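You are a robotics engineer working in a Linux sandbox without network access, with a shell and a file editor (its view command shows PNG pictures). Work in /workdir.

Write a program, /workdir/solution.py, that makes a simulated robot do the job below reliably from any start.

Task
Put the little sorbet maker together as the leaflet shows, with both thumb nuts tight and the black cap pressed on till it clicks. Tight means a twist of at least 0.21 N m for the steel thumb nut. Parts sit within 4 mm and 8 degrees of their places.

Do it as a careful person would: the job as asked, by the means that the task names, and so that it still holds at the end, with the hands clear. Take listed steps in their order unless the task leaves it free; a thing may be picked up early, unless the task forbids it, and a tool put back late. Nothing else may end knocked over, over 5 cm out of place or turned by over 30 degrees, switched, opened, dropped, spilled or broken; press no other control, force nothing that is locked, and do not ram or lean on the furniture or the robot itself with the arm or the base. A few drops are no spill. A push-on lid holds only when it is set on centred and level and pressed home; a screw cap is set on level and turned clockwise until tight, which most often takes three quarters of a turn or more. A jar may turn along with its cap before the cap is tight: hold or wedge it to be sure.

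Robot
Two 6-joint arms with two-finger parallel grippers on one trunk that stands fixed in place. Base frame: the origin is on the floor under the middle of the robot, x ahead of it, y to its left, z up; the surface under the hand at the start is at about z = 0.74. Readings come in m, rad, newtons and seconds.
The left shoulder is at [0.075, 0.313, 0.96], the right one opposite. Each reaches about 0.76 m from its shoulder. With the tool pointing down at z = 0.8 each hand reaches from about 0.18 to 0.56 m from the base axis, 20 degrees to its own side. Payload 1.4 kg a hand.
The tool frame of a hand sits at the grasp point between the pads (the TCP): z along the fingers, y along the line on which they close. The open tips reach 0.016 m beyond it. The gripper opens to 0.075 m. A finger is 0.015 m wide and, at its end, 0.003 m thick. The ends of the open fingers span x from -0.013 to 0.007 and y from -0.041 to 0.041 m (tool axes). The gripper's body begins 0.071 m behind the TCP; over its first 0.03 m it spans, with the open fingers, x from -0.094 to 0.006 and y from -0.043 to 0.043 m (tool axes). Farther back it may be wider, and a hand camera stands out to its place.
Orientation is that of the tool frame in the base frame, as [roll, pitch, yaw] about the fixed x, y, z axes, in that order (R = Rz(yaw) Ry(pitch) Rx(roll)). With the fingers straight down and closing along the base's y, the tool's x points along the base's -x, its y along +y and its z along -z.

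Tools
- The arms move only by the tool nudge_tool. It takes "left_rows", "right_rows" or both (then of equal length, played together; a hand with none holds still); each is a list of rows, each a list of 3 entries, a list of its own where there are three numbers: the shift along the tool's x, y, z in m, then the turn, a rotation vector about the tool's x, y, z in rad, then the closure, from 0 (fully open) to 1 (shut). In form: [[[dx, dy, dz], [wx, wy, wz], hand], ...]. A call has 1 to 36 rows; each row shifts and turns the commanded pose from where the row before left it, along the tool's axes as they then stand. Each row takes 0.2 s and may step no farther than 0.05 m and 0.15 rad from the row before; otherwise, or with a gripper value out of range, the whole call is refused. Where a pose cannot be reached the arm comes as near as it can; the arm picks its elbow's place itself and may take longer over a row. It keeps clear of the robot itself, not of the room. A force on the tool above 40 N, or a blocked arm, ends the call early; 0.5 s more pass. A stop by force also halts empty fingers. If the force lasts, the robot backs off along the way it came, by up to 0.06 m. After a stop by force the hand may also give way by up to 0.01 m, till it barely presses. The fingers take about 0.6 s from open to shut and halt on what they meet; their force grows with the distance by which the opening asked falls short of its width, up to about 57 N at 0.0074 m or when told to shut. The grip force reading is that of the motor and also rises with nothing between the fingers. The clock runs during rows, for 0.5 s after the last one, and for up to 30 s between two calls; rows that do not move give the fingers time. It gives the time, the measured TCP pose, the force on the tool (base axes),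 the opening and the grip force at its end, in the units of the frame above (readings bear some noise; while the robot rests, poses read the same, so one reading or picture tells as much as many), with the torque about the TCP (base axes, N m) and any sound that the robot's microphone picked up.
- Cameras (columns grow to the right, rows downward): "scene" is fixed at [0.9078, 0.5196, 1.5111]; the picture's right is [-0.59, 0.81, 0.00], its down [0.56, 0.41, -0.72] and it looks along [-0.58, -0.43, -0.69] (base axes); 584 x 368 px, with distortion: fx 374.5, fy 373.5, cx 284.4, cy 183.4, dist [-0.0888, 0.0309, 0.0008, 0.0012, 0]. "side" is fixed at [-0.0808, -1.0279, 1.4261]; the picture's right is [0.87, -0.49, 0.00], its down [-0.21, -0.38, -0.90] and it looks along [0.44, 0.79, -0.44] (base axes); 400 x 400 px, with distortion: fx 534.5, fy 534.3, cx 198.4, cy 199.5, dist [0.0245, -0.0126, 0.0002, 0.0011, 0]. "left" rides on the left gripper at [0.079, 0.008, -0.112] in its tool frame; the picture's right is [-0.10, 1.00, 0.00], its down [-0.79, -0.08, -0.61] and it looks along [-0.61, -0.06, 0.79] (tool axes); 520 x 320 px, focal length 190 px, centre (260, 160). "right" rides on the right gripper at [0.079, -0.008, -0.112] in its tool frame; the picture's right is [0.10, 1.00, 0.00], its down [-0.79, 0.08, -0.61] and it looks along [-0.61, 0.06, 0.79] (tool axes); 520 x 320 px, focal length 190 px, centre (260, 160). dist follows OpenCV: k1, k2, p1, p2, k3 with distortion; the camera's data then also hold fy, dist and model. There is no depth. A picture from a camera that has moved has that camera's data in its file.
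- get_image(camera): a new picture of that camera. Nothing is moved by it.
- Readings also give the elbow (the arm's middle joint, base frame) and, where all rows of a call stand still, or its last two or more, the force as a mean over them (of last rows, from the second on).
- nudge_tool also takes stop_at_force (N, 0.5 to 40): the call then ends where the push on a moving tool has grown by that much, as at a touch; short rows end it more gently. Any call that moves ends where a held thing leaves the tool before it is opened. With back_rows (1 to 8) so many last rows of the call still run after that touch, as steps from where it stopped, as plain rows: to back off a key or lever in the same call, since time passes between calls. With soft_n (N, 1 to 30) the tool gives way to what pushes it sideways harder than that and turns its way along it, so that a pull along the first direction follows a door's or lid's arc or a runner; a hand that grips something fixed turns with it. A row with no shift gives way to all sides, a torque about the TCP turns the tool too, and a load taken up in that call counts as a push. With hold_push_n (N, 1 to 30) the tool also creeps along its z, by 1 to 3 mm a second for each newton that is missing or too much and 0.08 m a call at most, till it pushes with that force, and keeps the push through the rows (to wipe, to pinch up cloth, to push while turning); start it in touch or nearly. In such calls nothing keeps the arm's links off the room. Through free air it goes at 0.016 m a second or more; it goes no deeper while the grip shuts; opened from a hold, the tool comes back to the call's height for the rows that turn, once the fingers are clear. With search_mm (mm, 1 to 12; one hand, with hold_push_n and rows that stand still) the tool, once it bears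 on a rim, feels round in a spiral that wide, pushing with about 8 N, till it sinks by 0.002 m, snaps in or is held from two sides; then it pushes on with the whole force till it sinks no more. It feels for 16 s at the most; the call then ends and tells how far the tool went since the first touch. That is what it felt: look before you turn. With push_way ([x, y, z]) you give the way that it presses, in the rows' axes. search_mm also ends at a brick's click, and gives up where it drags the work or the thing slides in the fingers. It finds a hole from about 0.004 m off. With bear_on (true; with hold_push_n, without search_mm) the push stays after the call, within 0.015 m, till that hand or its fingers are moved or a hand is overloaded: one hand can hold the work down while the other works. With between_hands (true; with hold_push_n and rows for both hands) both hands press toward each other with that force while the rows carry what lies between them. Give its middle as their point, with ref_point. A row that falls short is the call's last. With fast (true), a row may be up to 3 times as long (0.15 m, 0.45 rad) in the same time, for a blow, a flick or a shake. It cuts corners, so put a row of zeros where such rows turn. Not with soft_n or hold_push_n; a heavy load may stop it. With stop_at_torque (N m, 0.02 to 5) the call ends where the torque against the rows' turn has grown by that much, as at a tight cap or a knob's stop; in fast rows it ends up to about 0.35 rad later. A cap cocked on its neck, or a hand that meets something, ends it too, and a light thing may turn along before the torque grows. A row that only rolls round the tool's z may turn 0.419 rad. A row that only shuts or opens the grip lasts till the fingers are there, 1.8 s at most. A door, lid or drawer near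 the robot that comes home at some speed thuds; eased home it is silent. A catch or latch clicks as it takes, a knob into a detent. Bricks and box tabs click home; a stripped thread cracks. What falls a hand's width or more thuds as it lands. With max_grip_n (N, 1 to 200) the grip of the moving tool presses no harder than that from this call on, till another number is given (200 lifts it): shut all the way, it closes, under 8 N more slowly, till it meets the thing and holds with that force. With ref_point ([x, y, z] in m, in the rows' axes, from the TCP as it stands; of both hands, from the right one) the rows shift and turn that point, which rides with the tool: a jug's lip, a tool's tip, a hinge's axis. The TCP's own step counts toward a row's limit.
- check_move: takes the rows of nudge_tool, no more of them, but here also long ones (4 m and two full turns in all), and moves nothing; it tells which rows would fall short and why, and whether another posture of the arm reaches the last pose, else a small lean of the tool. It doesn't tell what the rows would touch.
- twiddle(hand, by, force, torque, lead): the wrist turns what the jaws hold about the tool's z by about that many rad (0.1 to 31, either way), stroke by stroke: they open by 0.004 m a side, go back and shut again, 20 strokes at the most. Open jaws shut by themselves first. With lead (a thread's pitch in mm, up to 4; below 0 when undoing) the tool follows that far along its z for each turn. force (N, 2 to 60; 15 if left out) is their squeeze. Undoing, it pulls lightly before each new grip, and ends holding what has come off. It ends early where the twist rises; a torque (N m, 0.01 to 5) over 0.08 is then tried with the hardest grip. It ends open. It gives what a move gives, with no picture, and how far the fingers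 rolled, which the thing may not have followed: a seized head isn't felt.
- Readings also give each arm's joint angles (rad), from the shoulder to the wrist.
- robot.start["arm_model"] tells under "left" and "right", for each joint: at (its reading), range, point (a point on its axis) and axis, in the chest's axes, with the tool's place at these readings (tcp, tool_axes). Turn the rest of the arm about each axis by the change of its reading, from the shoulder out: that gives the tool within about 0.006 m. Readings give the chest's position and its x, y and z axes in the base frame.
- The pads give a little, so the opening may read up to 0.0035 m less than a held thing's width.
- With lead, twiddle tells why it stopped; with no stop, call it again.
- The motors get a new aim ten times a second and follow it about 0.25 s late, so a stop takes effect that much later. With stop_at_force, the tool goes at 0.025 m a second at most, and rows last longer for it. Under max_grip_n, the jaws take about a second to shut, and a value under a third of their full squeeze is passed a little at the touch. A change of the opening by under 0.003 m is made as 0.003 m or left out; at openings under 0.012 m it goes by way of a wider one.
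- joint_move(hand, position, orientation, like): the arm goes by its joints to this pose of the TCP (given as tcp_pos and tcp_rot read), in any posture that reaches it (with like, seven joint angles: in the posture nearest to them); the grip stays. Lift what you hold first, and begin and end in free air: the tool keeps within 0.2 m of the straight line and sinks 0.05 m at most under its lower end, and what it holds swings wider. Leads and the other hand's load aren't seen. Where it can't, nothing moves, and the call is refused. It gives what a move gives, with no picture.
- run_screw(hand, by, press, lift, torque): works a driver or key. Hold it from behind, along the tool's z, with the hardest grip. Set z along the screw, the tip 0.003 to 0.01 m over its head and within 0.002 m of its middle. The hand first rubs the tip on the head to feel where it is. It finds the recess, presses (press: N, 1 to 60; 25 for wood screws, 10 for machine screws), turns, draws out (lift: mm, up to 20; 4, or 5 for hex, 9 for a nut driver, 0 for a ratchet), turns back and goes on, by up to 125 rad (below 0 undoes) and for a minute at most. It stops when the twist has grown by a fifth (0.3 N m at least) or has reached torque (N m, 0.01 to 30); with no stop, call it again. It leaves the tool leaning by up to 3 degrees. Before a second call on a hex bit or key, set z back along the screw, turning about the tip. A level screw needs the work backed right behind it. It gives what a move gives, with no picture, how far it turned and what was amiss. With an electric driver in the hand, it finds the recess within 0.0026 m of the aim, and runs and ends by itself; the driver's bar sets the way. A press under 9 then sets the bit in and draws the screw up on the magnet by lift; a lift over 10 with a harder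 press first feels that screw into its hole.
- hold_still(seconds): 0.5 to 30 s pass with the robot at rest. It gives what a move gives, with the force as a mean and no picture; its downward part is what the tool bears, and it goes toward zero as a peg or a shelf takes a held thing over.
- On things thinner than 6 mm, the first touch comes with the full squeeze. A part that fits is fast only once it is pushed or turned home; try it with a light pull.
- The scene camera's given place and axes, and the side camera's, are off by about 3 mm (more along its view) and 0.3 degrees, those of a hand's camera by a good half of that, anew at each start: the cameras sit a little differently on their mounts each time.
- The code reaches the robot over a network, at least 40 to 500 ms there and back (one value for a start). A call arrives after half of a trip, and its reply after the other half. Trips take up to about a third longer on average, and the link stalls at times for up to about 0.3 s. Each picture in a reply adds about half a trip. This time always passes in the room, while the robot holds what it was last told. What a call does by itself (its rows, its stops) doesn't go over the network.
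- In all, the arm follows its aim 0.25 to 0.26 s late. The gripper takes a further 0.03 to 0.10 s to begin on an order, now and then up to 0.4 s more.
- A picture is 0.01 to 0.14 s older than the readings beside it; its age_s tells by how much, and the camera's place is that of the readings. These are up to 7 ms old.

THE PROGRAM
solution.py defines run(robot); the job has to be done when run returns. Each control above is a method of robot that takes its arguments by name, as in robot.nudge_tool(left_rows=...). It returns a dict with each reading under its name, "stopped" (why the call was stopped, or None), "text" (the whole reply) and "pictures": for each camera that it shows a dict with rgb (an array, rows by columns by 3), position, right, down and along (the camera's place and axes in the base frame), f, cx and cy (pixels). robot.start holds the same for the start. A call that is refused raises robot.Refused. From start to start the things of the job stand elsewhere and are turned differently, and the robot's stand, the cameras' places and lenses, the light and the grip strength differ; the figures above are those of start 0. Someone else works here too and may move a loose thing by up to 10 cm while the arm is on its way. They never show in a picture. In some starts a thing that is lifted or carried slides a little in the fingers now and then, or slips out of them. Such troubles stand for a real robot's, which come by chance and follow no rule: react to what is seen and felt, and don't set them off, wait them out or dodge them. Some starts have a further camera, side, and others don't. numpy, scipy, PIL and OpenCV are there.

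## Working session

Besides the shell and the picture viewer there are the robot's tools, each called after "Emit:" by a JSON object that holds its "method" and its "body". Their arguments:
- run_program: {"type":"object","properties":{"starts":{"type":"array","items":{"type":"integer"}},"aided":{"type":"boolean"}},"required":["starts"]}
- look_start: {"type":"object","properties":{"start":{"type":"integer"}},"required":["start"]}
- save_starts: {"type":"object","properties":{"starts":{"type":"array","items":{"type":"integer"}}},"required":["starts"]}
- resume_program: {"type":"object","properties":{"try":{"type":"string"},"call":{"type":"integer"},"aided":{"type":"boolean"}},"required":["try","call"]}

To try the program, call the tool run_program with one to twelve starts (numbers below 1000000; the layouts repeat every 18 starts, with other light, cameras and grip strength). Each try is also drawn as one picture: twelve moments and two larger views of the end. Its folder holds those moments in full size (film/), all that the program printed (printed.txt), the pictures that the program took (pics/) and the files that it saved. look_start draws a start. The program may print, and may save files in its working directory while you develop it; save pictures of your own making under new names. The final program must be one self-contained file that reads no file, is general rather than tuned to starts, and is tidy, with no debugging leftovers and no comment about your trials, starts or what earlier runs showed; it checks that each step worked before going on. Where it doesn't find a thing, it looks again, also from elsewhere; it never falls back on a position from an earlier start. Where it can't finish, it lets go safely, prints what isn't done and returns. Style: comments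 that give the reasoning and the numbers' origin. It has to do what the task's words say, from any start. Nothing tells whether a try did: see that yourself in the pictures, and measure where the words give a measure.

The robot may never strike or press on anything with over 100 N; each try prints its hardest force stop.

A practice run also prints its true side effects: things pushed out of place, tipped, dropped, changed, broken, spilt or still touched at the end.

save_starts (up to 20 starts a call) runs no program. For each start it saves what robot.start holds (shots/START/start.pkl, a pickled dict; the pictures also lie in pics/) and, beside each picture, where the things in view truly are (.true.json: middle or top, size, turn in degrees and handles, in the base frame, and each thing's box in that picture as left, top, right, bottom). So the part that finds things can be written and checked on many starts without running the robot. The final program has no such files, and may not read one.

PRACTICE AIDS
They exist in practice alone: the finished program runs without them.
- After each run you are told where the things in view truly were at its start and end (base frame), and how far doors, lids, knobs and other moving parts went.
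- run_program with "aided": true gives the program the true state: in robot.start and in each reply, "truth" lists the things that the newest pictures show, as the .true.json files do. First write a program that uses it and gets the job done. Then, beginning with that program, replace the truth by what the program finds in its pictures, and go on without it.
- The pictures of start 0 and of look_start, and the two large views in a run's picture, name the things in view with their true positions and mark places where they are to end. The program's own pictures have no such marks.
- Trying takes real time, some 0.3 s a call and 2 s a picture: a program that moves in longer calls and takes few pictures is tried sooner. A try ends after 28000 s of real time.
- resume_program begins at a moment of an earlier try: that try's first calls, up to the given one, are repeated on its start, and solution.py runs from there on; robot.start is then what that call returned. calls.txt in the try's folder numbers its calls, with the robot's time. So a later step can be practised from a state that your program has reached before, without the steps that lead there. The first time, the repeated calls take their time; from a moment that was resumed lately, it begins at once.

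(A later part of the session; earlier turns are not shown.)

```bash
cd /workdir && cat src/j_scene.py
```

```text
# ----------------------------------------------------------------------------
# The scene: moving about in it, looking at it and keeping track of its things.
# ----------------------------------------------------------------------------
# Postures of the left arm (the right one mirrors them). The survey's were picked so that their pictures cover
# the table and together pin down the arm's errors; the hand stays above everything that can stand there.
MIRROR = {"left": np.ones(6), "right": np.array([-1, 1, 1, 1, -1, -1])}
PARK = np.array([0.95, -0.15, 0.1, 1.2, 0.0, 0.0])
SURVEY = np.array([[-0.05, 0.08, 0.03, 1.38, -0.26, 0.05], [-0.44, 0.17, 0.22, 1.28, 0.86, 0.44],
                   [-0.60, 0.31, 0.04, 1.35, 0.68, 1.42], [-0.55, 0.59, -0.57, 0.98, -0.44, 1.59],
                   [-0.27, -0.47, 0.69, 0.72, 0.39, 1.47], [-0.24, -0.79, 0.28, 1.32, -0.11, 1.43],
                   [-0.18, -0.59, 0.72, 0.73, -0.01, -0.35], [-0.86, 0.73, -0.97, 1.37, 0.21, 0.02],
                   [-0.81, 0.50, -0.44, 1.25, 0.03, -0.63], [-0.76, 0.32, -0.21, 1.28, -0.11, -1.09],
                   [-0.30, -0.14, 0.82, -0.17, -0.79, -1.19], [0.82, 0.38, -0.07, 1.38, -0.67, -1.46]])
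# Before anything is found: as high as the tallest part, and as the leaflets beyond x = 0.52 m.
UNSEEN = Body(Shape("unseen").slab((180, 900), (-800, 800), (700, 945)).slab((520, 900), (-800, 800), (700, 1010)),
              np.eye(4))


# The part of the table on which things may lie (x, y).
AREA = np.array([0.19, -0.6]), np.array([0.66, 0.6])
TALL = PAIL, CAN, DASHER
# A part that seems to lean by less than this (degrees) stands upright; small parts' fits are the least sure.
LEAST_LEAN = {PAIL: 5, CAN: 5, DASHER: 5, LID: 5, BRIDGE: 2, NUT: 8, CAP: 10}


def arm_as_body(arm):
    """What an arm hides from the other hand's camera."""
    frames, cube = arm.frames, grid([1, 1, 1], 1)
    shape = Shape("arm").slab((-82, -6), (-36, 36), (-210, -105)).slab((-6, 108), (-24, 24), (-146, -96))
    for corners in gripper_corners(arm.opening):
        shape.block((corners[:, None] + 1.5 * MM * cube).reshape(-1, 3))
    joints = np.vstack([frames[2:5, :3, 3], apply(frames[4], WRIST_MOTOR[1])])
    for link in itertools.pairwise(apply(inv(frames[6]), joints)):
        shape.block((np.array(link)[:, None] + 0.033 * cube).reshape(-1, 3))
    return Body(shape, frames[6])


def set_upright(body):
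    if tilt(body.pose) < LEAST_LEAN.get(body.shape, 0) * DEG:
        middle = shift(body.shape.middle)
        body.pose = upright((body.pose @ middle)[:3, 3], heading(body.pose)) @ inv(middle)


def slab(centre, reach, top):
    """A square of the table's space in which something may stand."""
    return Body(Shape("slab").slab(*[(-reach / MM, reach / MM)] * 2, (0, top / MM)), shift(*centre[:2], 0))


def top_of(bodies):
    return max(apply(body.pose, body.shape.hull)[:, 2].max() for body in bodies)


def align(view, body, others, reach=0.012):
    """The shift across the line of sight that puts body's edges on those in the picture."""
    sight = unit(apply(body.pose, body.shape.middle) - view.camera[:3, 3])
    right = unit(np.cross(view.camera[:3, 1], sight))
    pose, _ = search([view], body.shape, [body.pose], grid([reach] * 2, 0.7 * MM) @ [right, np.cross(sight, right)], others)
    return pose[:3, 3] - body.position


def register(view, bodies, others=()):
    """Correct a camera's pose by bodies whose places are known; far from the survey's postures it is some mm off."""
    shown = [visible_edges(view, body, [*bodies, *others])[3].sum() for body in bodies]
    if max(shown) > 60:
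        view.set_camera(shift(-align(view, bodies[np.argmax(shown)], [*bodies, *others])) @ view.camera)
    fixed = [Body(body.shape, body.pose, [1e-5] * 6) for body in bodies]
    view.spread = LOOSE_VIEW
    view.set_camera(*fit([view], fixed, others, (4, 3, 2, 1.5, 1), trust=0.1))


class Scene:
    def __init__(self, robot):
        self.robot = robot
        self.arms = [Arm(robot, side) for side in SHOULDER]
        self.rng = np.random.default_rng(0)
        self.things = []
        self.assembled = []         # the pail and what is in it or on it
        self.hazards = [UNSEEN]     # where something may stand that has not been found
        self.last_view = {}

    def other(self, arm):
        return self.arms[arm is self.arms[0]]

    def part(self, shape):
        return next(body for body in self.things if body.shape is shape)

    def but(self, *bodies):
        """All other things, with the held ones where the hands now have them."""
        for arm in self.arms:
            if arm.held:
                arm.held.pose = arm.pose @ arm.grip
        return [body for body in self.things if body not in bodies]

    def room(self, arm, opening=None, without=(), postures=None):
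        """The space for arm with the fingers at opening, while the other arm stays or takes these postures."""
        other = self.other(arm)
        centres, radii = arm_balls(joint_frames(other.side, np.array(postures or [other.q])), hand_balls(other.opening))
        big = radii > 0.01
        return Room(arm, self.but(arm.held, *without) + self.hazards, arm.opening if opening is None else opening,
                    apply(arm.grip, arm.held.shape.skin()) if arm.held and arm.held not in without else None,
                    (centres[:, big].reshape(-1, 3), np.tile(radii[big], len(centres))))

    def full_room(self, arm, opening, without):
        """The space that arm will have once the other one is parked."""
        return self.room(arm, opening, without, [PARK * MIRROR[self.other(arm).side]])

    def ceiling(self):
        """The height of the tallest thing that stands loose."""
        return top_of(self.but(self.part(BENCH), *(arm.held for arm in self.arms)))

    def overhead(self, arm, q):
        """Postures over q in which the hand and its load are above all loose things, the least changed first."""
        room, frames = self.room(arm), arm.true_frames(q, 0.0)
        across = frames[1, :3, 1]
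        changes = sorted(itertools.product(range(-5, 6), range(3)), key=lambda change: np.hypot(*change))
        hands = np.array([moved(frames[6], np.r_[0.06 * back * np.cross(EZ, across), 10 * DEG * lean * across])
                          for lean, back in changes])
        lowest = (apply(hands, room.hand[:, :3])[..., 2] - room.hand[:, 3]).min(1)
        hands[:, 2, 3] += np.maximum(self.ceiling() + 0.02 - lowest, 0)
        postures = arm.solve(hands)
        postures = postures[joint_room(postures) > 0.05]
        return postures[room.gap(postures) > 0.012]

    def go(self, arm, *stops):
        """Go through postures by clear ways; between the inner ones, above all loose things."""
        corners = [arm.goal]
        for k, q in enumerate(stops):
            room = self.room(arm)
            if 0 < k < len(stops) - 1:
                room.bodies.append(slab([0.98, 0], 0.8, self.ceiling()))
            if np.abs(q - corners[-1]).max() > 0.002:
                corners += room.route(corners[-1], q, self.rng)
        stopped = arm.glide(corners[1:])
        if stopped or np.abs(arm.goal - arm.q).max() > 0.08:
            arm.relax()
            raise Trouble(f"the {arm.side} arm did not get where it was sent ({stopped})")
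        arm.learn()

    def travel(self, arm, q):
        """Go up, across and down to q, as someone may have moved a thing into any lower way."""
        self.go(arm, *([*self.overhead(arm, end), end][0] for end in (arm.goal, q)), q)

    def park(self, arm):
        """Take an arm out of the way; with a part in it, the hand stays over the table."""
        q = PARK * MIRROR[arm.side]
        if arm.held:
            q[0] *= 0.1
            q = [*self.overhead(arm, q), q][0]
        if np.abs(arm.goal - q).max() > 0.01:
            self.travel(arm, q)
            arm.resync()

    def look(self, arm):
        view = self.last_view[arm] = View(arm, self.robot.get_image(camera=arm.side)["pictures"][arm.side])
        view.blockers = [arm_as_body(self.other(arm))]
        arm.q = view.q
        return view

    def imagine(self, arm, q):
        """The view that the arm's camera would have in a posture; it has no picture."""
        view = copy.copy(self.last_view[arm])
        view.q, view.colour, view.spread = q, None, VIEW_SPREAD
        view.place(np.zeros(6))
        return view

    def lookouts(self, arm, centre, room, count, farthest=0.36):
        """Views that the arm's camera could have of centre, from postures drawn at random."""
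        # The wrist is bent no farther than in the survey, where the calibration holds.
        q = self.rng.uniform([-1.5, -1.0, -1.0, -0.4, -1.0, -1.7], [1.5, 1.3, 1.2, 1.42, 1.0, 1.7], (30000, 6))
        x, y, z = apply(inv(forward(arm.side, q) @ arm.mount()), centre[None])[:, 0].T
        # The gripper covers the picture's lower middle.
        q = q[(z > 0.13) & (z < farthest) & (np.abs(x) < 0.6 * z) & (y < -0.1 * z) & (y > -0.6 * z)][:500]
        views, blockers = [self.imagine(arm, posture) for posture in q[room.gap(q) > 0.02][:count]], [arm_as_body(self.other(arm))]
        for view in views:
            view.blockers = blockers
        return views

    def shift_with(self, body, pose):
        """Give body a new pose; the pail takes all that is in it along."""
        body.pose = pose
        for each in self.assembled:
            if each.base is body:
                each.pose = pose @ each.expected

    def sighted(self, views, body):
        """Fit a thing anew to close views, if they show enough of it."""
        others = self.but(body)
        pose, _ = search(views, body.shape, [body.pose], grid([0.01, 0.01, 0], 0.5 * MM), others)
        lean = 0.004 if tilt(body.pose) < 0.02 else 0.04
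        new = Body(body.shape, pose, [0.003, 0.003, 0.0015, lean, lean, 0.08])
        fit(views, [new], others, trust=0.2)
        print('  sighted', body.shape.name, fmt(difference(new.pose, body.pose)), round(new.score, 2), round(new.seen))  #dbg
        record(views, [new], others)  #dbg
        if new.seen > 12 + 150 * body.shape.size:
            # Few of a large thing's edges fit by chance; of a small one's, up to 40 per cent do.
            if new.score < (0.33 if body.shape in TALL else 0.42):
                body.lost = True
                raise Trouble(f"the {body.shape.name} is not where it was")
            set_upright(new)
            self.shift_with(body, new.pose)

    def approach(self, arm, q, body):
        """Look down from over q, to see that body and the tall things near it are still where they were."""
        options, shown = [*self.overhead(arm, q), q][:20], []
        for posture in options:
            view = self.imagine(arm, posture)
            view.blockers = [Body(arm.held.shape, view.tool @ arm.grip)] if arm.held else []
            shown.append(visible_edges(view, body, self.but(body, arm.held))[3].sum())
        self.travel(arm, options[np.argmax(shown >= 0.6 * np.max(shown))])
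        view = self.look(arm)
        self.sighted([view], body)
        for thing in self.but(body, arm.held, *self.assembled[1:]):
            if thing.shape in TALL and norm(thing.position - body.position) < 0.3:
                self.sighted([view], thing)
        return view

    def look_over(self, low, high, count, views, known):
        """Take count more pictures of a part of the table, each of what the others have shown least."""
        middle = np.r_[(low + high) / 2, TABLE + 0.012]
        cells = middle + grid(np.r_[(high - low) / 2, 0], max(0.02, (high - low).max() / 30))

        def shown(view):
            away = view.camera[:3, 3] - cells
            return in_sight(view, cells, known) * np.sqrt(np.abs(unit(away)[:, 2])) * np.minimum(0.25 / norm(away), 1) ** 2

        for arm in self.arms:
            self.park(arm)
        taken, sight = [], 0.15 + sum(shown(view) for view in views) + np.zeros(len(cells))
        options = [view for arm in self.arms if not arm.held for centre in cells[self.rng.choice(len(cells), 4)]
                   for view in self.lookouts(arm, centre, self.room(arm), 20)]
        gains = [shown(view) for view in options]
        for _ in range(min(count, len(options))):
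            # Pictures from nearly the same place add little.
            fresh = [min([1] + [norm(view.camera[:3, 3] - old.camera[:3, 3]) / 0.12 for old in taken]) for view in options]
            k = np.argmax(np.log1p(gains / sight).sum(1) * fresh)
            sight += gains[k]
            taken.append(options[k])
        for arm in self.arms:
            for view in sorted((view for view in taken if view.arm is arm), key=lambda view: view.q[5]):
                self.park(self.other(arm))
                self.travel(arm, view.q)
                views.append(self.look(arm))
                register(views[-1], known)

    def locate(self, body):
        """Find a thing anew: where it was, then round there, then all over the table."""
        group = self.assembled if body.shape is PAIL else [body]
        others, centre, views = self.but(*group, *(arm.held for arm in self.arms)), body.position[:2], []
        # Till it is found, the arms keep above all places that it may have been moved to.
        self.hazards = [slab(centre, 0.1 + norm((body.shape.high - body.shape.low)[:2]) / 2, top_of(group))]
        try:
            # The more of the table has been seen, the less sure a find needs to be.
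            for reach, count, share in ((0.02, 3, 1), (0.13, 4, 0.95), (0.17, 4, 0.9), (1.0, 12, 0.9), (1.0, 12, 0.8)):
                low, high = np.clip([centre - reach, centre + reach], *AREA)
                self.look_over(low, high, count, views, [other for other in others if not other.lost])
                found = refine(views, body.shape, body.pose, others, 0.012, 0.15)
                found.score *= min(1, 0.3 + tinted(views, found))
                if found.score < SURE[body.shape]:
                    elsewhere = find(Plan(views, *np.clip([low - 0.1, high + 0.1], *AREA)), body.shape, others)
                    found = max(found, elsewhere, key=lambda each: each.score)
                print('  locate', body.shape.name, reach, fmt(difference(found.pose, body.pose)), found.score)  #dbg
                record(views, [found], others)  #dbg
                # What is in the pail hides some of its edges.
                if found.score > (share - 0.15 * (len(group) > 1)) * SURE[body.shape]:
                    set_upright(found)
                    twins = found.pose @ symmetries(body.shape)
                    self.shift_with(body, min(twins, key=lambda T: norm(difference(T, body.pose)[3:])))
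                    body.lost = False
                    return
        finally:
            self.hazards = []
        raise DeadEnd(f"the {body.shape.name} is nowhere to be seen")

    def survey(self):
        """Calibrate the arms and find the bench and all the parts."""
        for arm in self.arms:
            if arm.pose[2, 3] < 0.99:
                arm.follow(arm.straight(shift(0, 0, 1.0 - arm.pose[2, 3]) @ arm.target))
            self.go(arm, PARK * MIRROR[arm.side])
            arm.resync()
        views = []
        for arm in self.arms:
            for q in SURVEY:
                self.go(arm, q * MIRROR[arm.side])
                views.append(self.look(arm))
            self.go(arm, PARK * MIRROR[arm.side])
        tracks = calibrate(self.arms, views)
        plan, found = Plan(views, *AREA), []
        for shape in (BENCH, PAIL, CAN, LID, DASHER):
            found.append(find(plan, shape, found))
        level(self.arms, views, tracks, [body for body in found if body.score > 0.8 * SURE[body.shape]])
        self.things, self.hazards, self.assembled = found, [], [found[1]]
        plan = Plan(views, *AREA)
        for shape in (BRIDGE, CRANK, CAP, NUT, NUT):
            self.things.append(find(plan, shape, self.things))
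        for body in self.things:
            set_upright(body)
            print(body.shape.name, body.position.round(4), round(heading(body.pose) / DEG), round(tilt(body.pose) / DEG), round(body.score, 2))  #dbg
            body.lost = body.score < SURE[body.shape] and body.shape is not BENCH
```

```bash
cd /workdir && cat mock.py devlib.py dev.py
```

```text
"""Kinematic stand-in for the robot, to run the job's logic offline: python3 mock.py main.py layout..."""
import os; os.environ['OMP_NUM_THREADS']=os.environ['OPENBLAS_NUM_THREADS']='1'
import sys; sys.path.insert(0,'/workdir')
import devlib, dev
from devlib import *
G=dev.__dict__
class Fake:
    Refused=ValueError
    def __init__(s,J):
        s.J=J; s.cmd={a.side:forward(a.side,a.q) for a in J.arms}; s.open={h:.075 for h in s.cmd}; s.t=0; s.calls=s.rows=s.pics=0; s.turn=0; s.start=None; s.width=.02; s.pushes=0; s.low=1
    def reply(s,stopped=None,text=''):
        r=dict(stopped=stopped,text=text,t=round(s.t,1))
        for a in s.J.arms:
            h=a.side; q=inverse(h,s.cmd[h]); assert joint_room(q)>-0.02,('out of reach',h,q)
            q=q-a.bias-FRICTION_LAG*a.way+gravity_torque(joint_frames(h,q),a.load,np.zeros(5))/STIFFNESS
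            if s.pushes and a.held: q=a.goal
            T=forward(h,q)
            r.update({h+'_tcp_pos':T[:3,3],h+'_tcp_rot':Rotation.from_matrix(T[:3,:3]).as_euler('xyz'),h+'_opening':s.open[h],h+'_ft_force':[0,0,0],h+'_ft_torque':[0,0,0],h+'_grasp_force':0,h+'_joint angles':[0]*7})
        return r
    def nudge_tool(s,left_rows=None,right_rows=None,stop_at_torque=None,**kw):
        h='left' if left_rows else 'right'; rows=left_rows or right_rows; assert 1<=len(rows)<=36; s.calls+=1; s.t+=.6
        arm=s.J.arms[h=='right']; s.pushes=s.pushes+1 if 'press' in [f.name for f in __import__('traceback').extract_stack()] else 0
        for d,w,c in rows:
            assert norm(np.array(d))<=.05 and norm(np.array(w))<=.15 and 0<=c<=1; s.rows+=1; s.t+=.2
            old=s.cmd[h]; s.cmd[h]=old@moved(np.eye(4),np.r_[d,w]); s.open[h]=max(.075*(1-c),s.width)
            if stop_at_torque:
                s.turn-=difference(s.cmd[h],old)[5]
                if s.turn>6.1*2*np.pi: s.turn-=.03; return s.reply('stopped: torque')
        return s.reply(text='click' if s.pushes==5 else '')
    def joint_move(s,hand,position,orientation,like):
        s.calls+=1; s.t+=.9; s.cmd[hand]=make_pose(position,Rotation.from_euler('xyz',orientation).as_matrix()); return s.reply()
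def one(s):
    S,V,tr=survey_of(RUNS[s],'lev'); J=Job.__new__(Job); J.__dict__.update(S.__dict__); R=J.robot=Fake(J); J.assembled=[J.part(PAIL)]; out=[]
    for a in J.arms: a.robot=R; a.skew=np.zeros(6); J.last_view[a]=[v for v in V if v.arm is a][0]; a.read(R.reply())
    def look(arm):
        R.pics+=1; v=J.imagine(arm,arm.q); v.opening=arm.opening; v.clear=cv2.erode(v.free_mask(4),np.ones((5,5)),borderValue=0); v.blockers=[arm_as_body(J.other(arm))]; J.last_view[arm]=v; return v
    J.look=look; G['search']=lambda views,shape,poses,shifts,others=():(poses[len(poses)//2],.5)
    G['print']=(lambda *a:out.append(' '.join(map(str,a)))) 
    g=J.grasp
    def grasp(move,mass): R.width=max(move.width-.001,.004); R.turn=0; g(move,mass)
    J.grasp=grasp; t0=time.process_time(); o=[]
    for step in STEPS:
        try: J.do(step); o.append(step.shape.name+' %.0f'%R.t)
        except DeadEnd as e: o.append('FAILED %s'%e); b=[b for b in J.things if b.shape is step.shape and b not in J.assembled][0]; b.base=J.part(PAIL); b.expected=step.seats[0]; b.spread=[1e-3]*6; b.pose=b.base.pose@b.expected; J.assembled.append(b)
    open(f'tmp/mock{s}.txt','w').write('\n'.join(out))
    return '%2d '%s+' | '.join(o)+' calls %d rows %d pics %d cpu %.0f'%(R.calls,R.rows,R.pics,time.process_time()-t0)+''.join('\n     '+l for l in out if l.startswith('Trouble'))
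if __name__=='__main__': print('\n'.join(pmap(one,[int(x) for x in sys.argv[1:]] or RUNS)))
from dev import *
import types,os
def arms_of(st):
    rb=types.SimpleNamespace(start=st); return {h:Arm(rb,h) for h in('left','right')}
def load9(path):
    st,log=pickle.load(open(path,'rb')); A=arms_of(st); V=[]
    for l in log:
        a=A[l['h']]
        if 'cmd' in l:
            a.read(l['r']); a.play=np.sign(l['cmd'][0]-np.array(l['r'][l['h']+'_joint angles'])[[0,1,3,4,5,6]])*([-1,1,1,1,1,-1] if l['h']=='left' else [1,1,1,1,-1,1])
        else: a.play=l['play']; a.opening=l['opening']
        v=View(a,l['pic']); v.tag=l.get('tag',''); v.l=l; V.append(v)
    return st,A,V
def calibrated(path,redo=False):
    st,A,V=load9(path); c=path.replace('log.pkl','cal.pkl')
    if redo or not os.path.exists(c):
        t=time.time();n=calibrate(list(A.values()),V,[find_features(v) for v in V]); print(path,time.time()-t,n)
        pickle.dump(([a.errors for a in A.values()],[v.rest for v in V]),open(c,'wb'))
    e,r=pickle.load(open(c,'rb'))
    for a,x in zip(A.values(),e): a.errors=x
    for v,x in zip(V,r): v.rest=x; v.place(x)
    return st,A,V
def truth(st):
    tr={}
    for t in st['truth']: tr.setdefault(t['name'],[]).append(t)
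    return tr
def overlay(view,bodies,scale=4,box=None,others=(),draw=True,pad=10,size=None):
    im=view.rgb[...,::-1]; P=[visible_edges(view,b,[o for o in (*bodies,*others) if o is not b])[1] for b in bodies]
    if box is None:
        a=np.vstack(P) if sum(map(len,P)) else np.array([[0,0],[519,319]]); lo=np.maximum(a.min(0)-pad,0).astype(int); hi=np.minimum(a.max(0)+pad,[520,320]).astype(int)
    else: lo,hi=np.array(box[:2]),np.array(box[2:])
    if size: scale=size/max(hi-lo)
    im=cv2.resize(im[lo[1]:hi[1],lo[0]:hi[0]],None,fx=scale,fy=scale,interpolation=cv2.INTER_CUBIC)
    if draw:
        for p,c in zip(P,[(255,0,255),(255,255,0),(0,255,255),(0,0,255)]*5):
            for u in (p-lo+0.5)*scale-0.5: cv2.circle(im,tuple(np.round(u*4).astype(int)),3,c,-1,cv2.LINE_AA,2)
    return cv2.rotate(im,cv2.ROTATE_180)
def montage(ims,cols,path='tmp/a.png'):
    H=max(i.shape[0] for i in ims);W=max(i.shape[1] for i in ims)
    ims=[cv2.copyMakeBorder(i,0,H-i.shape[0],0,W-i.shape[1],0) for i in ims]
    while len(ims)%cols: ims.append(np.zeros_like(ims[0]))
    cv2.imwrite(path,np.vstack([np.hstack(ims[i:i+cols]) for i in range(0,len(ims),cols)]))
def crop(view,c,r,size=400):
    u,d=view.project(np.array(c)); k=r/d*view.f
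    M=np.array([[-2*k/size,0,u[0]+k],[0,-2*k/size,u[1]+k]])
    return cv2.warpAffine(view.rgb[...,::-1],M,(size,size),flags=cv2.INTER_CUBIC|cv2.WARP_INVERSE_MAP)
def dimfit(views,maker,params,pose,free=None,reaches=(4,3,2,2,1.5,1.5,1,1,0.8,0.8,0.8),spread=None,others=(),sig=3.0,verbose=True):
    """fit pose + dimensions; maker(**params)->Shape"""
    params=dict(params); free=list(params) if free is None else free; p0=dict(params); n=len(free)
    spread=np.r_[[0.01]*3,[0.01,0.01,0.1]] if spread is None else np.array(spread)
    stiff=np.r_[spread,[sig]*n,np.tile(VIEW_SPREAD,len(views))]**-2.0
    rests=np.zeros((len(views),6)); pose0=pose
    for reach in reaches:
        S=maker(**params); H=np.diag(stiff); g=stiff*np.r_[difference(pose,pose0),[params[k]-p0[k] for k in free],rests.ravel()]
        Sd=[]
        for k in free:
            for d in (1e-3,-1e-3):
                s=maker(**{**params,k:params[k]+d})
                if len(s.points)==len(S.points): break
            Sd.append((s,d))
        fo=to=0
        for k,v in enumerate(views):
            v.place(v.rest+rests[k]); b=Body(S,pose)
            pts,px,nr,w=visible_edges(v,b,others)
            if len(pts)==0: continue
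            eye=apply(inv(pose),v.camera[:3,3]); allp=S.edges_from(eye)[0]
            from scipy.spatial import cKDTree
            idx=cKDTree(apply(pose,allp)).query(pts)[1]
            off,s=edge_offsets(v,px,nr,reach); fo+=w@(s*np.exp(-.5*(off/.7)**2)); to+=w.sum()
            w=w*s/(1+(off/reach)**2)**2/(0.5*reach)**2
            bp=(nr[:,None]@v.by_point(pts))[:,0]
            J=np.zeros((len(pts),len(stiff))); J[:,:3]=bp; J[:,3:6]=np.cross(pts-pose[:3,3],bp)
            for j,(sd,d) in enumerate(Sd):
                q=sd.edges_from(eye)[0]
                if len(q)==len(allp): J[:,6+j]=(((q-allp)[idx]/d@pose[:3,:3].T)*bp).sum(1)
            J[:,6+n+6*k:6+n+6*k+6]=np.c_[-bp,-np.cross(pts-v.camera[:3,3],bp)]
            H+=J.T*w@J; g-=J.T@(w*off)
        C=np.linalg.inv(H); st=-C@g; pose=moved(pose,st[:6])
        for j,k in enumerate(free): params[k]+=st[6+j]
        rests+=st[6+n:].reshape(-1,6)
    for k,v in enumerate(views): v.place(v.rest+rests[k])
    sd=np.sqrt(np.diag(C))
    if verbose: print('pos',pose[:3,3],'yaw %.1f tilt %.1f score %.2f'%(heading(pose)/DEG,tilt(pose)/DEG,fo/to),' '.join('%s=%.2f(%.2f)'%(k,params[k],sd[6+j]) for j,k in enumerate(free)))
    return Body(maker(**params),pose),params
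def ortho(V,z,x0,x1,y0,y1,step=0.001,n=None):
    X,Y=np.meshgrid(np.arange(x1,x0,-step),np.arange(y1,y0,-step),indexing='ij'); P=np.dstack([X,Y,0*X+z]); S=[]
    for v in V:
        px,d=v.project(P); ok=(sample(v.clear,px)>.99)&(d>0.05)&(d<0.55)
        if ok.mean()>0.05: S.append(np.where(ok[...,None],sample(v.rgb,px).astype(np.float32),np.nan))
    import warnings; warnings.simplefilter('ignore')
    return np.nan_to_num(np.nanmedian(S,0)).astype(np.uint8)[...,::-1].copy()
def layout(s):
    out={}
    for f in glob.glob(f'/workdir/shots/{s}/pics/*.true.json'):
        j=json.load(open(f)); j=j if isinstance(j,list) else j.get('things',j)
        for t in j:
            l=out.setdefault(t['name'],[])
            if not any(np.allclose(t['centre'],u['centre']) for u in l): l.append(t)
    return out
NAMES={'little sorbet pail':PAIL,'little cream can':CAN,'little dasher':DASHER,'can lid':LID,'iron bridge':BRIDGE,'little crank':CRANK,'steel thumb nut':NUT,'shaft cap':CAP}
def middle(S): return (S.points.min(0)+S.points.max(0))/2 if S is not CAP else np.array([0,0,.01])
def sub(path,*pairs):
    s=open(path).read()
    for a,b in pairs:
        assert s.count(a)==1,(path,s.count(a),a); s=s.replace(a,b)
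    open(path,'w').write(s)
def survey_of(run,stage='cal'):
    """Scene + calibrated survey views of a recorded run"""
    st,log=pickle.load(open(f'/workdir/runs/{run}/log.pkl','rb')); meta=pickle.load(open(f'/workdir/runs/{run}/views.pkl','rb'))
    S=Scene(types.SimpleNamespace(start=st)); A={a.side:a for a in S.arms}; V=[]; tr={}
    pics=[(r,log[i-1][2]) for i,(n,k,r) in enumerate(log) if n=='get_image']
    for (side,play,op),(r,before) in zip(meta,pics):
        a=A[side]; a.read(before); a.play,a.opening=play,op; V.append(View(a,r['pictures'][side]))
        for t in r.get('truth',[]):
            l=tr.setdefault(t['name'],[])
            if not any(np.allclose(t['centre'],u['centre'],atol=.003) for u in l): l.append(t)
    c=f'/workdir/runs/{run}/{stage}.pkl'
    if stage=='cal' and not os.path.exists(c):
        S.tracks=calibrate(S.arms,V[:24]); save_stage(run,stage,S,V)
    e,r,S.tracks,things=pickle.load(open(c,'rb'))
    for a in S.arms: a.skew=np.mean([v.skew for v in V if v.arm is a],0)
    for v in V: v.q=v.arm.angles(v.reading)
    for a,x in zip(S.arms,e): a.errors=x.copy(); a.q=a.goal=PARK*MIRROR[a.side]; a.aim=forward(a.side,a.q)
    for v,x in zip(V,r): v.rest=x; v.place(x)
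    S.things=[]; S.hazards=[]
    for n,P,sc in things: b=Body(SHAPES[n],P); b.score=sc; S.things.append(b)
    return S,V,tr
SHAPES={s.name:s for s in [BENCH,*NAMES.values()]}
def save_stage(run,stage,S,V):
    pickle.dump(([a.errors for a in S.arms],[v.rest for v in V],S.tracks,[(b.shape.name,b.pose,b.score) for b in S.things if b.shape.name!='unseen']),open(f'/workdir/runs/{run}/{stage}.pkl','wb'))
RUNS={int(p.split('start')[1]):os.path.basename(p) for p in glob.glob('/workdir/runs/01[123]_start*')}
RUNS=dict(sorted(RUNS.items()))
def tname(S): return [k for k in NAMES if NAMES[k] is S][0]
def miss(b,tr):
    d=[apply(b.pose,middle(b.shape))-t['centre'] for t in tr.get(tname(b.shape),[])]
    return min(d,key=norm) if d else np.ones(3)
def pmap(f,xs):
    import multiprocessing as mp
    cv2.setNumThreads(1)
    with mp.Pool(2) as p: return p.map(f,list(xs),1)
def _dev_unpickle(path,robot=None):
    SH={s.name:s for s in (BENCH,PAIL,CAN,DASHER,LID,BRIDGE,NUT,CRANK,CAP,UNSEEN.shape)}
    class U(pickle.Unpickler):
        def persistent_load(s,p): return robot if p[0]=='robot' else SH[p[1]] if p[0]=='shape' else globals()[p[1]]
    return U(open(path,'rb')).load()
def revive(v):
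    v.clear=np.uint8(v.clear>0)*np.uint8(255)
    smooth = cv2.GaussianBlur(v.rgb.astype(np.float32), (0, 0), 0.6)
    v.colour = cv2.cvtColor(smooth, cv2.COLOR_RGB2YCrCb) * np.float32([1, 1.5, 1.5])
    r, g, b = np.moveaxis(smooth, 2, 0)
    v.tints = np.uint8(255*np.clip(np.dstack([14 * (g - r) / (r + g + 20) - 0.7, 8 * (r - 2.2 * g) / (r + g + b + 20) - 0.25, 2.5 - smooth.max(2) / 35]), 0, 1))
    v.field = cv2.GaussianBlur(edge_field(v.colour, v.faint) * (v.clear>0)[..., None], (0, 0), 0.8)
def _stream(path,cls=pickle.Unpickler):
    f=open(path,'rb')
    while True:
        try: yield cls(f).load()
        except EOFError: return
class _U(pickle.Unpickler):
    def persistent_load(s,p): return None if p[0]=='robot' else {**SHAPES,'unseen':UNSEEN.shape}[p[1]] if p[0]=='shape' else globals()[p[1]]
def shots_of(run,which=None):
    out={}
    for k,s in enumerate(_stream(f'/workdir/runs/{run}/shots.pks',_U)):
        if which is None or (which(s) if callable(which) else k in which):
            for v in s[0]:
                v.rgb=cv2.imdecode(v.rgb,1); v.clear=np.pad(v.free_mask(3)[2:-2,2:-2],2); revive(v)
                for b in v.blockers: b.shape.middle,b.shape.size=(b.shape.low+b.shape.high)/2,norm(b.shape.high-b.shape.low)
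            out[k]=s
    return out
def log_of(run):
    L=list(_stream(f'/workdir/runs/{run}/log.pks')); return L[0],L[1:]
def state_of(run,tag,st=None):
    return _dev_unpickle(f'/workdir/runs/{run}/state_{tag}.pkl')
def views_of(J,log,lo,hi):
    """rebuild the Views of calls lo..hi (1-based) with the calibration of the checkpoint J"""
    A={a.side:a for a in J.arms}; V=[]; before=None
    for i,(n,k,r) in enumerate(log[:hi],1):
        if n!='get_image': before=r if isinstance(r,dict) else before
        elif i>=lo and k['camera'] in A:
            for a in A.values(): a.read({**before,'text':'','stopped':None})
            a=A[k['camera']]; a.play=np.zeros(6); v=View(a,r['pictures'][a.side]); v.blockers=[arm_as_body(J.other(a))]; v.call=i; v.truth=r.get('truth'); V.append(v)
    return V
import glob
for _f in sorted(glob.glob('/workdir/src/*.py')): exec(compile(open(_f).read(),_f,'exec'))
import pickle,sys,time,json
np.set_printoptions(precision=4, suppress=True, linewidth=170)
```

```bash
cd /workdir && cat src/i_grasp.py src/h_plan.py src/h_find.py
```

```text
# ----------------------------------------------------------------------------
# Choosing how to take a part, so that the same hold also lets it be set down.
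# ----------------------------------------------------------------------------
# The fingers open by this much more than the part is wide; in tight places by less, at a cost.
SLACK = 0.016
SLACKS = ((SLACK, 0.0), (0.009, 2.0))
LIFT = 0.036    # lifts the fingertips, which reach 16 mm beyond the TCP, 20 mm clear
FLAT = 60 * DEG
ON_FLATS = 26.5 * MM    # a nut is 25 mm wide over its flats and 29 mm over its corners
HARDEST_PRESS = 44      # N; the arm's own flex takes a sixth of it, so the tool stays under the robot's stop at 40 N


def symmetries(shape):
    return spin(2, np.arange(shape.folds or 24) * 2 * np.pi / (shape.folds or 24))


@functools.cache
def holds(shape):
    """For each pinch: its width, the hand's poses in the part's frame, and their costs."""
    found = []
    for centre, axis, width, cost in shape.pinches:
        across = EZ if abs(axis[2]) < 0.5 else EX
        frames = [make_pose(centre, np.c_[np.cross(y, across), y, across]) for y in (axis, -axis)]
        # The finger narrows to its tip, so the deeper the part sits the better; its middle is at x = -1 mm.
        leans, depths = (a.ravel() for a in np.meshgrid(np.arange(0, 360, 6) * DEG, np.arange(1, 14, 3) * MM))
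        hands = np.concatenate([frame @ spin(1, leans) @ shift(np.c_[0 * depths + MM, 0 * depths, -depths])
                                for frame in frames])
        costs = cost + np.tile(depths / 0.008, 2) ** 2
        # Nothing but the pads may touch the part; inside the can they do so with their edges.
        balls, aloft = hand_balls(width + (SLACK if shape is CAN else 0.006)), shift(0, 0, 1)
        free = gap_to([Body(shape, aloft)], apply(aloft @ hands, balls[:, :3]), balls[:, 3]) > 0.002
        found.append((width, hands[free], costs[free]))
    return found


def way_in(hands):
    """The direction from which open fingers come: as upright as it can be along the pads."""
    y = hands[..., :3, 1]
    return unit(EZ - y * y[..., 2:])


def stance_cost(room, hands, lifts):
    """How awkward it is to have the hand at each pose, and lifted from it by each of lifts; inf if it cannot be."""
    costs = np.where((hands[:, 2, 2] < -0.1) & (np.abs(hands[:, 2, 1]) < 0.6), 3 * hands[:, 2, 1] ** 2, np.inf)
    postures = []
    for lift in [np.zeros((len(hands), 3)), *lifts]:
        fine = np.flatnonzero(np.isfinite(costs))
        q = np.zeros((len(hands), 6))
        if len(fine):
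            q[fine] = room.arm.solve(shift(np.broadcast_to(lift, (len(hands), 3))[fine]) @ hands[fine])
        spare = joint_room(q)
        costs += np.where(spare > 0.05, (0.1 / np.maximum(spare, 0.05)) ** 2, np.inf) / (1 + len(lifts))
        postures.append(q)
    for q, least in zip(postures, [1.5 * MM] + [4 * MM] * len(lifts)):
        fine = np.flatnonzero(np.isfinite(costs))
        for part in np.array_split(fine, len(fine) // 300 + 1) if len(fine) else ():
            gaps = room.gap(q[part])
            costs[part] += np.where(gaps > least, (2 * least / np.maximum(gaps, least)) ** 2, np.inf)
    return costs


@dataclasses.dataclass
class Move:
    """One way to carry a part."""
    cost: float = np.inf
    arm: Arm = None
    body: Body = None
    width: float = 0.0          # of the part between the fingers
    opening: float = 0.0
    hand: np.ndarray = None     # the hand's pose in the part's frame
    goal: np.ndarray = None     # the pose that the part is to have
    sweep: float = 0.0          # for a nut, how far the hand can turn round it, half of that to either side
    push: np.ndarray = None     # for the cap, the direction in which to press it


def hover_height(body, hands):
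    """How far to lift the hand till its fingers are 20 mm clear of the part."""
    return np.maximum(apply(body.pose, body.shape.hull)[:, 2].max() - hands[..., 2, 3], 0) + LIFT


def setting_costs(room, hands, goals, rise):
    """For each hand and goal, the cost of bringing the part there from rise (m) above."""
    return stance_cost(room, (goals @ hands[:, None]).reshape(-1, 4, 4), [rise * EZ]).reshape(len(hands), -1)


def plan_move(arms, room_for, body, lift, goals, rise):
    """The least awkward move that lifts body by lift (m) and brings it to one of the goals."""
    best, turns = Move(), symmetries(body.shape)
    for (slack, tight), (width, hands, costs), arm in itertools.product(SLACKS, holds(body.shape), arms):
        hands, costs = hands[costs + tight < best.cost], costs[costs + tight < best.cost] + tight
        if len(hands) == 0:
            continue
        room = room_for(arm, width + slack, without=[body])
        taking = (body.pose @ turns @ hands[:, None]).reshape(-1, 4, 4)
        lifts = [way_in(taking) * hover_height(body, taking)[:, None]] + ([lift * EZ] if lift > LIFT else [])
        taking = stance_cost(room, taking, lifts).reshape(len(hands), -1)
        fine = costs + taking.min(1) < best.cost
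        if not fine.any():
            continue
        hands, costs, taking = hands[fine], costs[fine], taking[fine]
        setting = setting_costs(room, hands, goals, rise)
        costs = costs + taking.min(1) + setting.min(1)
        k = costs.argmin()
        if costs[k] < best.cost:
            turn = turns[taking[k].argmin()]
            best = Move(costs[k], arm, body, width, width + slack, turn @ hands[k], goals[setting[k].argmin()] @ inv(turn))
    return best


def stroke_within(sweep):
    """A stroke of whole flats brings the fingers back on flats; a loose nut also turns along by its corners."""
    return sweep // FLAT * FLAT or sweep


def plan_strokes(arms, room_for, nut, seat):
    """The best hold in which to run a nut down to its seat; short strokes cost more, as more of them are needed."""
    best, (width, hands, costs), step = Move(), holds(NUT)[0], 10 * DEG
    goals, opening = seat @ spin(2, np.arange(36) * step), width + SLACK
    # Fingers that lie nearly level would rub on the bridge.
    costs = costs + (np.arccos(-hands[:, 2, 2]) / (58 * DEG)) ** 4
    for arm in arms:
        low, high = (setting_costs(room_for(arm, opening, without=[nut]), hands, goals, rise) for rise in (0.004, 0.05))
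        for steps in (4, 5, 7, 8, 9, 13, 19):
            first = steps // 2
            total = np.mean([np.roll(low, k - first, 1) for k in range(steps + 1)], 0) + 0.2 * high
            total += costs[:, None] + 9 * FLAT / stroke_within(steps * step) + 10 / steps
            k, middle = np.unravel_index(total.argmin(), total.shape)
            if total[k, middle] < best.cost:
                goal = goals[middle] @ spin(2, (first - steps / 2) * step)
                hand = spin(2, heading(goal) - heading(nut.pose)) @ hands[k]
                best = Move(total[k, middle], arm, nut, width, opening, hand, sweep=steps * step)
    return best


def fingertip(hands):
    """The lower edge of the shut fingers' end (tool frame)."""
    return np.multiply.outer(np.where(hands[..., 2, 0] > 0, FINGER[0, 1], FINGER[0, 2]), EX) + FINGER[0, 0] * EZ


def plan_press(arms, room_for, cap):
    """The best way to press on the cap's top with shut fingers.

    The soft joints need a command far beyond the touch, and the robot counts itself blocked once that is turned
    0.45 rad from the hand. So the posture should bend little; a push that leans away from the shoulder helps.
    """
    best, top = Move(), apply(cap.pose, CAP.high * EZ)
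    hands = np.array([spin(2, yaw * DEG) @ spin(1, np.pi - pitch * DEG)
                      for yaw in range(-90, 91, 10) for pitch in range(-12, 61, 4)])
    hands = shift(top + 2 * MM * EZ) @ hands @ shift(-fingertip(hands))
    for arm in arms:
        costs = stance_cost(room_for(arm, 0.0, without=[cap]), hands, [LIFT * EZ])
        away = unit((top - SHOULDER[arm.side]) * [1, 1, 0])
        for hand, cost in zip(hands[np.isfinite(costs)], costs[np.isfinite(costs)]):
            J = jacobian(arm.true_frames(arm.solve(hand), 0.0), top)
            for lean in (0, 0.06, 0.12, 0.2, 0.3):
                bend = norm(J[3:] @ ((lean * away - EZ) @ J[:3] / STIFFNESS)) * HARDEST_PRESS
                total = 0.3 * cost + (bend / 0.36) ** 6 + (lean / 0.15) ** 2
                if total < best.cost:
                    best = Move(total, arm, cap, hand=inv(cap.pose) @ hand, push=unit(lean * away - EZ))
                    best.bend = bend  #dbg
    return best


def standing(shape):
    """How a shape leans when it stands on the table; the crank's arm sinks till its end touches."""
    return spin(1, (9 if shape is CRANK else 0) * DEG)


def free_spots(shape, lean, bench, others):
    """Lists of poses in which shape can be set down on the table with this lean, one for each of a few handy spots."""
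    # The table's near edge is 0.265 m before the bench's origin, and its right edge 0.7 m beside it.
    corner = np.maximum(bench.position[:2] - [0.235, 0.65], [0.17, -1])
    places = grid([0.1, 0.45, 0], 0.025) + [corner[0] + 0.13, 0, 0]
    handy = norm(np.c_[places[:, 0] - 0.34, 0.5 * (np.abs(places[:, 1]) - 0.15)])
    lean = shift(-apply(lean, shape.middle)) @ lean
    turns = shift(0, 0, TABLE - apply(lean, shape.hull)[:, 2].min()) @ symmetries(CAN) @ lean
    skin, taken = shape.skin(), []
    for place in places[np.argsort(handy)]:
        if all(norm(place - old) > 0.07 for old in taken):
            poses = shift(place) @ turns
            points = apply(poses, skin)
            free = (gap_to(others, points, 0.0, table=False) > 0.03) & (points[..., :2].min(1) > corner).all(1)
            if free.any():
                taken.append(place)
                yield poses[free]

# ----------------------------------------------------------------------------
# Keeping clear of things. The arm is a set of balls: rows of x, y, z, radius.
# ----------------------------------------------------------------------------
FAR = 0.04          # clearance beyond this is not told apart
# The trunk's beam, its mast and the two arms' feet, as check_move shows them, with 8 mm to spare.
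TRUNK = Shape("trunk").slab((-300, 158), (-545, 545), (0, 860)).slab((-200, -10), (-85, 85), (0, 2000))
for _y in (-300, 300):
    TRUNK.slab((0, 116), (_y - 56, _y + 56), (800, 1008))
WRIST_MOTOR = np.outer([0.035, 0.064], EZ)     # the motor of the wrist's yaw stands out along its axis
OTHER_ARM_GAP = 0.04    # the robot stops an arm that comes this near the other


def hand_balls(opening):
    """The fingers as points, then the gripper's body, its motor and the camera on its rod (tool frame)."""
    balls = []
    for z in np.r_[16, 11, 6, 0, -7:-70:-10.3] * MM:
        x0, x1, thick = (np.interp(-z, -FINGER[:, 0], FINGER[:, k]) for k in (1, 2, 3))
        # Far from the tips an error in the hand's lean tells more, so they get some room.
        balls += [[x, side * (opening / 2 + y), z, max(-0.06 * z, 0)] for side in (1, -1) for y in (0, thick)
                  for x in np.linspace(x0, x1, 2 + int((x1 - x0) / 0.016))]
    balls += [[x, y, -0.087, 0.023] for x in np.linspace(-0.078, -0.006, 4) for y in (-0.028, 0, 0.028)]
    balls += [[-0.044, 0, z, 0.038] for z in (-0.115, -0.14, -0.166)]
    balls += [[x, 0, -0.125, 0.014] for x in (0, 0.02, 0.04, 0.06)] + [[0.084, 0, -0.12, 0.026]]
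    return np.array(balls)


def link_centres(frames, first, count):
    """Points along the link that starts at a joint."""
    share = np.linspace(0, 1, count)[:, None]
    return frames[..., first, None, :3, 3] * (1 - share) + frames[..., first + 1, None, :3, 3] * share


def arm_balls(frames, hand):
    """Centres and radii of the hand's balls and then of the wrist's, the forearm's and the upper arm's."""
    links = [apply(frames[..., 4, :, :], WRIST_MOTOR), link_centres(frames, 3, 3), link_centres(frames, 2, 8),
             link_centres(frames, 1, 8)]
    return np.concatenate([apply(frames[..., 6, :, :], hand[:, :3])] + links, -2), np.r_[hand[:, 3], [0.042] * 21]


def gap_to(bodies, centres, radii, table=True):
    """The least gap between balls (..., n, 3) and bodies or the table."""
    gaps = np.minimum(centres[..., 2] - TABLE * table - radii, FAR)
    reach = np.broadcast_to(radii, gaps.shape)
    for body in bodies:
        back = inv(body.pose)
        own = (centres.reshape(-1, 3) @ back[:3, :3].T + back[:3, 3]).reshape(centres.shape)
        near = np.maximum(body.shape.low - own, own - body.shape.high).max(-1) < reach + FAR
        if near.any():
            gaps[near] = np.minimum(gaps[near], body.shape.distance(own[near]) - reach[near])
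    return gaps.min(-1)


class Room:
    """The space that one arm has, among some bodies and the other arm in some postures."""

    def __init__(self, arm, bodies, opening, carried=None, other=None):
        self.arm, self.bodies = arm, bodies
        self.hand = hand_balls(opening)
        if carried is not None:
            self.hand = np.vstack([np.c_[carried, np.zeros(len(carried))], self.hand])
        self.other = other

    def gap(self, q):
        """Clearance (m) of each posture in q; below zero where it collides."""
        q = np.atleast_2d(q)
        if len(q) == 0:
            return np.zeros(0)
        centres, radii = arm_balls(self.arm.true_frames(q, 0.0), self.hand)
        gaps = gap_to(self.bodies, centres[:, :-8], (radii + 0.005 * (radii > 0.01))[:-8])
        # The robot judges its own body by its readings.
        frames = joint_frames(self.arm.side, q)
        centres = arm_balls(frames, self.hand)[0]
        gaps = np.minimum(gaps, gap_to([Body(TRUNK, np.eye(4))], centres[:, :-8], radii[:-8]) + 0.008)
        # Only the hand's outlying parts can meet the own arm.
        tips = np.linalg.norm(self.hand[:, :3] - [-0.044, 0, -0.166], axis=1) > 0.11
        some = np.flatnonzero(tips)[::-3]
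        own = norm(centres[:, some, None] - centres[:, None, -16:]) - radii[some, None] - radii[-16:]
        gaps = np.minimum(gaps, own.min((1, 2)))
        if self.other is not None:
            some = np.flatnonzero((radii > 0.01) | (np.arange(len(radii)) % 8 == 0))
            low, high = centres.min((0, 1)) - 0.15, centres.max((0, 1)) + 0.15
            for centre, radius in zip(*self.other):
                if np.all((centre > low) & (centre < high)):
                    apart = (norm(centres[:, some] - centre) - radii[some]).min(1) - radius
                    gaps = np.minimum(gaps, apart - OTHER_ARM_GAP + 0.005)
        return gaps

    def route(self, start, goal, rng, wanted=0.018):
        """Joint corners of a clear way, by two random trees grown toward each other."""
        ends = np.array([start, goal])
        end_gaps = self.gap(ends)

        def clear(a, b):
            # Near a tight start or goal the way may be as tight as they are.
            path = np.linspace(a, b, 2 + int(np.abs(b - a).max() / 0.025))
            needed = (end_gaps - 0.002 + 0.03 * np.abs(path[:, None] - ends).max(2)).min(1)
            return np.all(self.gap(path) >= np.minimum(needed, wanted))

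        if clear(start, goal):
            return [goal]
        trees = [[[start]], [[goal]]]   # each node is kept as the way that leads to it
        for attempt in range(1500):
            mine, theirs = trees[attempt % 2], trees[1 - attempt % 2]
            sample_q = np.clip(start + rng.random() * (goal - start) + rng.normal(0, 0.45, 6), Q_MIN + 0.1, Q_MAX - 0.1)
            way = min(mine, key=lambda w: norm(w[-1] - sample_q))
            q = way[-1] + (sample_q - way[-1]) * min(1, rng.uniform(0.15, 0.7) / norm(sample_q - way[-1]))
            if not clear(way[-1], q):
                continue
            mine.append(way + [q])
            rest = min(theirs, key=lambda w: norm(w[-1] - q))
            if clear(q, rest[-1]):
                corners = mine[-1] + rest[::-1] if attempt % 2 == 0 else rest + mine[-1][::-1]
                short = [0]
                while short[-1] < len(corners) - 1:
                    short.append(next(k for k in range(len(corners) - 1, short[-1], -1)
                                      if k == short[-1] + 1 or clear(corners[short[-1]], corners[k])))
                return [corners[k] for k in short[1:]]
        raise Trouble("no clear way was found")


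# ----------------------------------------------------------------------------
# Finding a part anywhere on the table.
# ----------------------------------------------------------------------------
def resting(shape, step, leans, floors):
    """Poses in all headings (step in degrees), for each lean (pitch, roll) and floor (mm over the table)."""
    poses = []
    for pitch, roll in leans:
        lean = spin(1, pitch * DEG) @ spin(0, roll * DEG)
        lean = shift(-apply(lean, shape.middle)) @ lean
        folds = (shape.folds or 360) if pitch == roll == 0 else 1
        poses += [upright([0, 0, TABLE + floor * MM - apply(lean, shape.hull)[:, 2].min()], yaw * DEG) @ lean
                  for floor in floors for yaw in np.arange(0, 360 / folds, step)]
    return poses


def likely_poses(shape):
    """The usual poses of a shape, then the rarer ones. Small parts may lie on the board (8 mm) or lean on a rib."""
    tipped = [(30, 0), (60, 0), (0, 60), (90, 0), (0, 90), (120, 0), (180, 0)]
    if shape is BENCH:
        return [[upright([0, 0, TABLE], yaw * DEG) @ shift(-BOARD.middle * [1, 1, 0]) for yaw in range(-3, 4)]]
    if shape is PAIL:
        return [resting(shape, 3, [(0, 0)], [0])]
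    if shape is BRIDGE:
        return [resting(shape, 2, [(0, 0)], [0, 8, 20]) + resting(shape, 2, [(0, 22)], [8]),
                resting(shape, 2, [(0, 22), (3, 0), (0, 90)], [0, 12])]
    if shape is CRANK:
        return [resting(shape, 5, [(8, 0), (16, 0)], [0, 8]) + resting(shape, 5, [(0.1, 0)], [8]), resting(shape, 5, [(0, 88), (0, -88), (-40, 180)], [0, 8])]
    if shape in (NUT, CAP):
        return [resting(shape, 12, [(0, 0)], [0, 8]), resting(shape, 18, tipped, [0, 8])]
    return [resting(shape, 6, [(0, 0)], [0]), resting(shape, 4, [(0, 180)] + [(0, roll) for roll in (90, 80)], [0])]


def merit(views, body, others):
    """How well a fitted body explains the pictures; one that floats or is sunk in the table is no find."""
    floor = apply(body.pose, body.shape.hull)[:, 2].min() - TABLE
    if body.shape in (BENCH, PAIL, CAN, LID, DASHER):
        floor /= 5      # these are found before the table's height is known well
    highest = 0.022 if body.shape in (BRIDGE, CRANK) else 0.011
    misplaced = max(-0.002 - floor, floor - highest, 0) / 0.004
    tint = tinted(best_views(views, body, others, 7), body)
    return body.score * min(1, 0.3 + tint) * np.exp(-misplaced ** 2)


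# Over 18 layouts, true finds had a merit above this and false ones one below it.
SURE = {BENCH: 0.48, PAIL: 0.5, CAN: 0.46, DASHER: 0.5, LID: 0.65, BRIDGE: 0.68, CRANK: 0.55, NUT: 0.61, CAP: 0.58}


def find(plan, shape, others):
    """The body of this shape that the plan's pictures show best, with its merit as its score."""
    def tried(pose, turn):
        body = refine(plan.views, shape, pose, others, turn=turn)
        body.score = merit(plan.views, body, others) * has_room(shape, body.pose, others)
        return body

    best = Body(shape, shift(0, 0, -1))
    for poses in likely_poses(shape):
        places = plan.scan(BOARD if shape is BENCH else shape, poses, others, 2 if shape is PAIL else 6)
        found = [tried(pose, 0.0) for pose in places]
        found.sort(key=lambda body: -body.score)
        if found and found[0].score < SURE[shape] + 0.05 and shape not in (BENCH, PAIL):
            found += [tried(body.pose, 0.2) for body in found[:2]]
        best = max([best, *found], key=lambda body: body.score)
        if best.score > SURE[shape]:
            break
    return best
```

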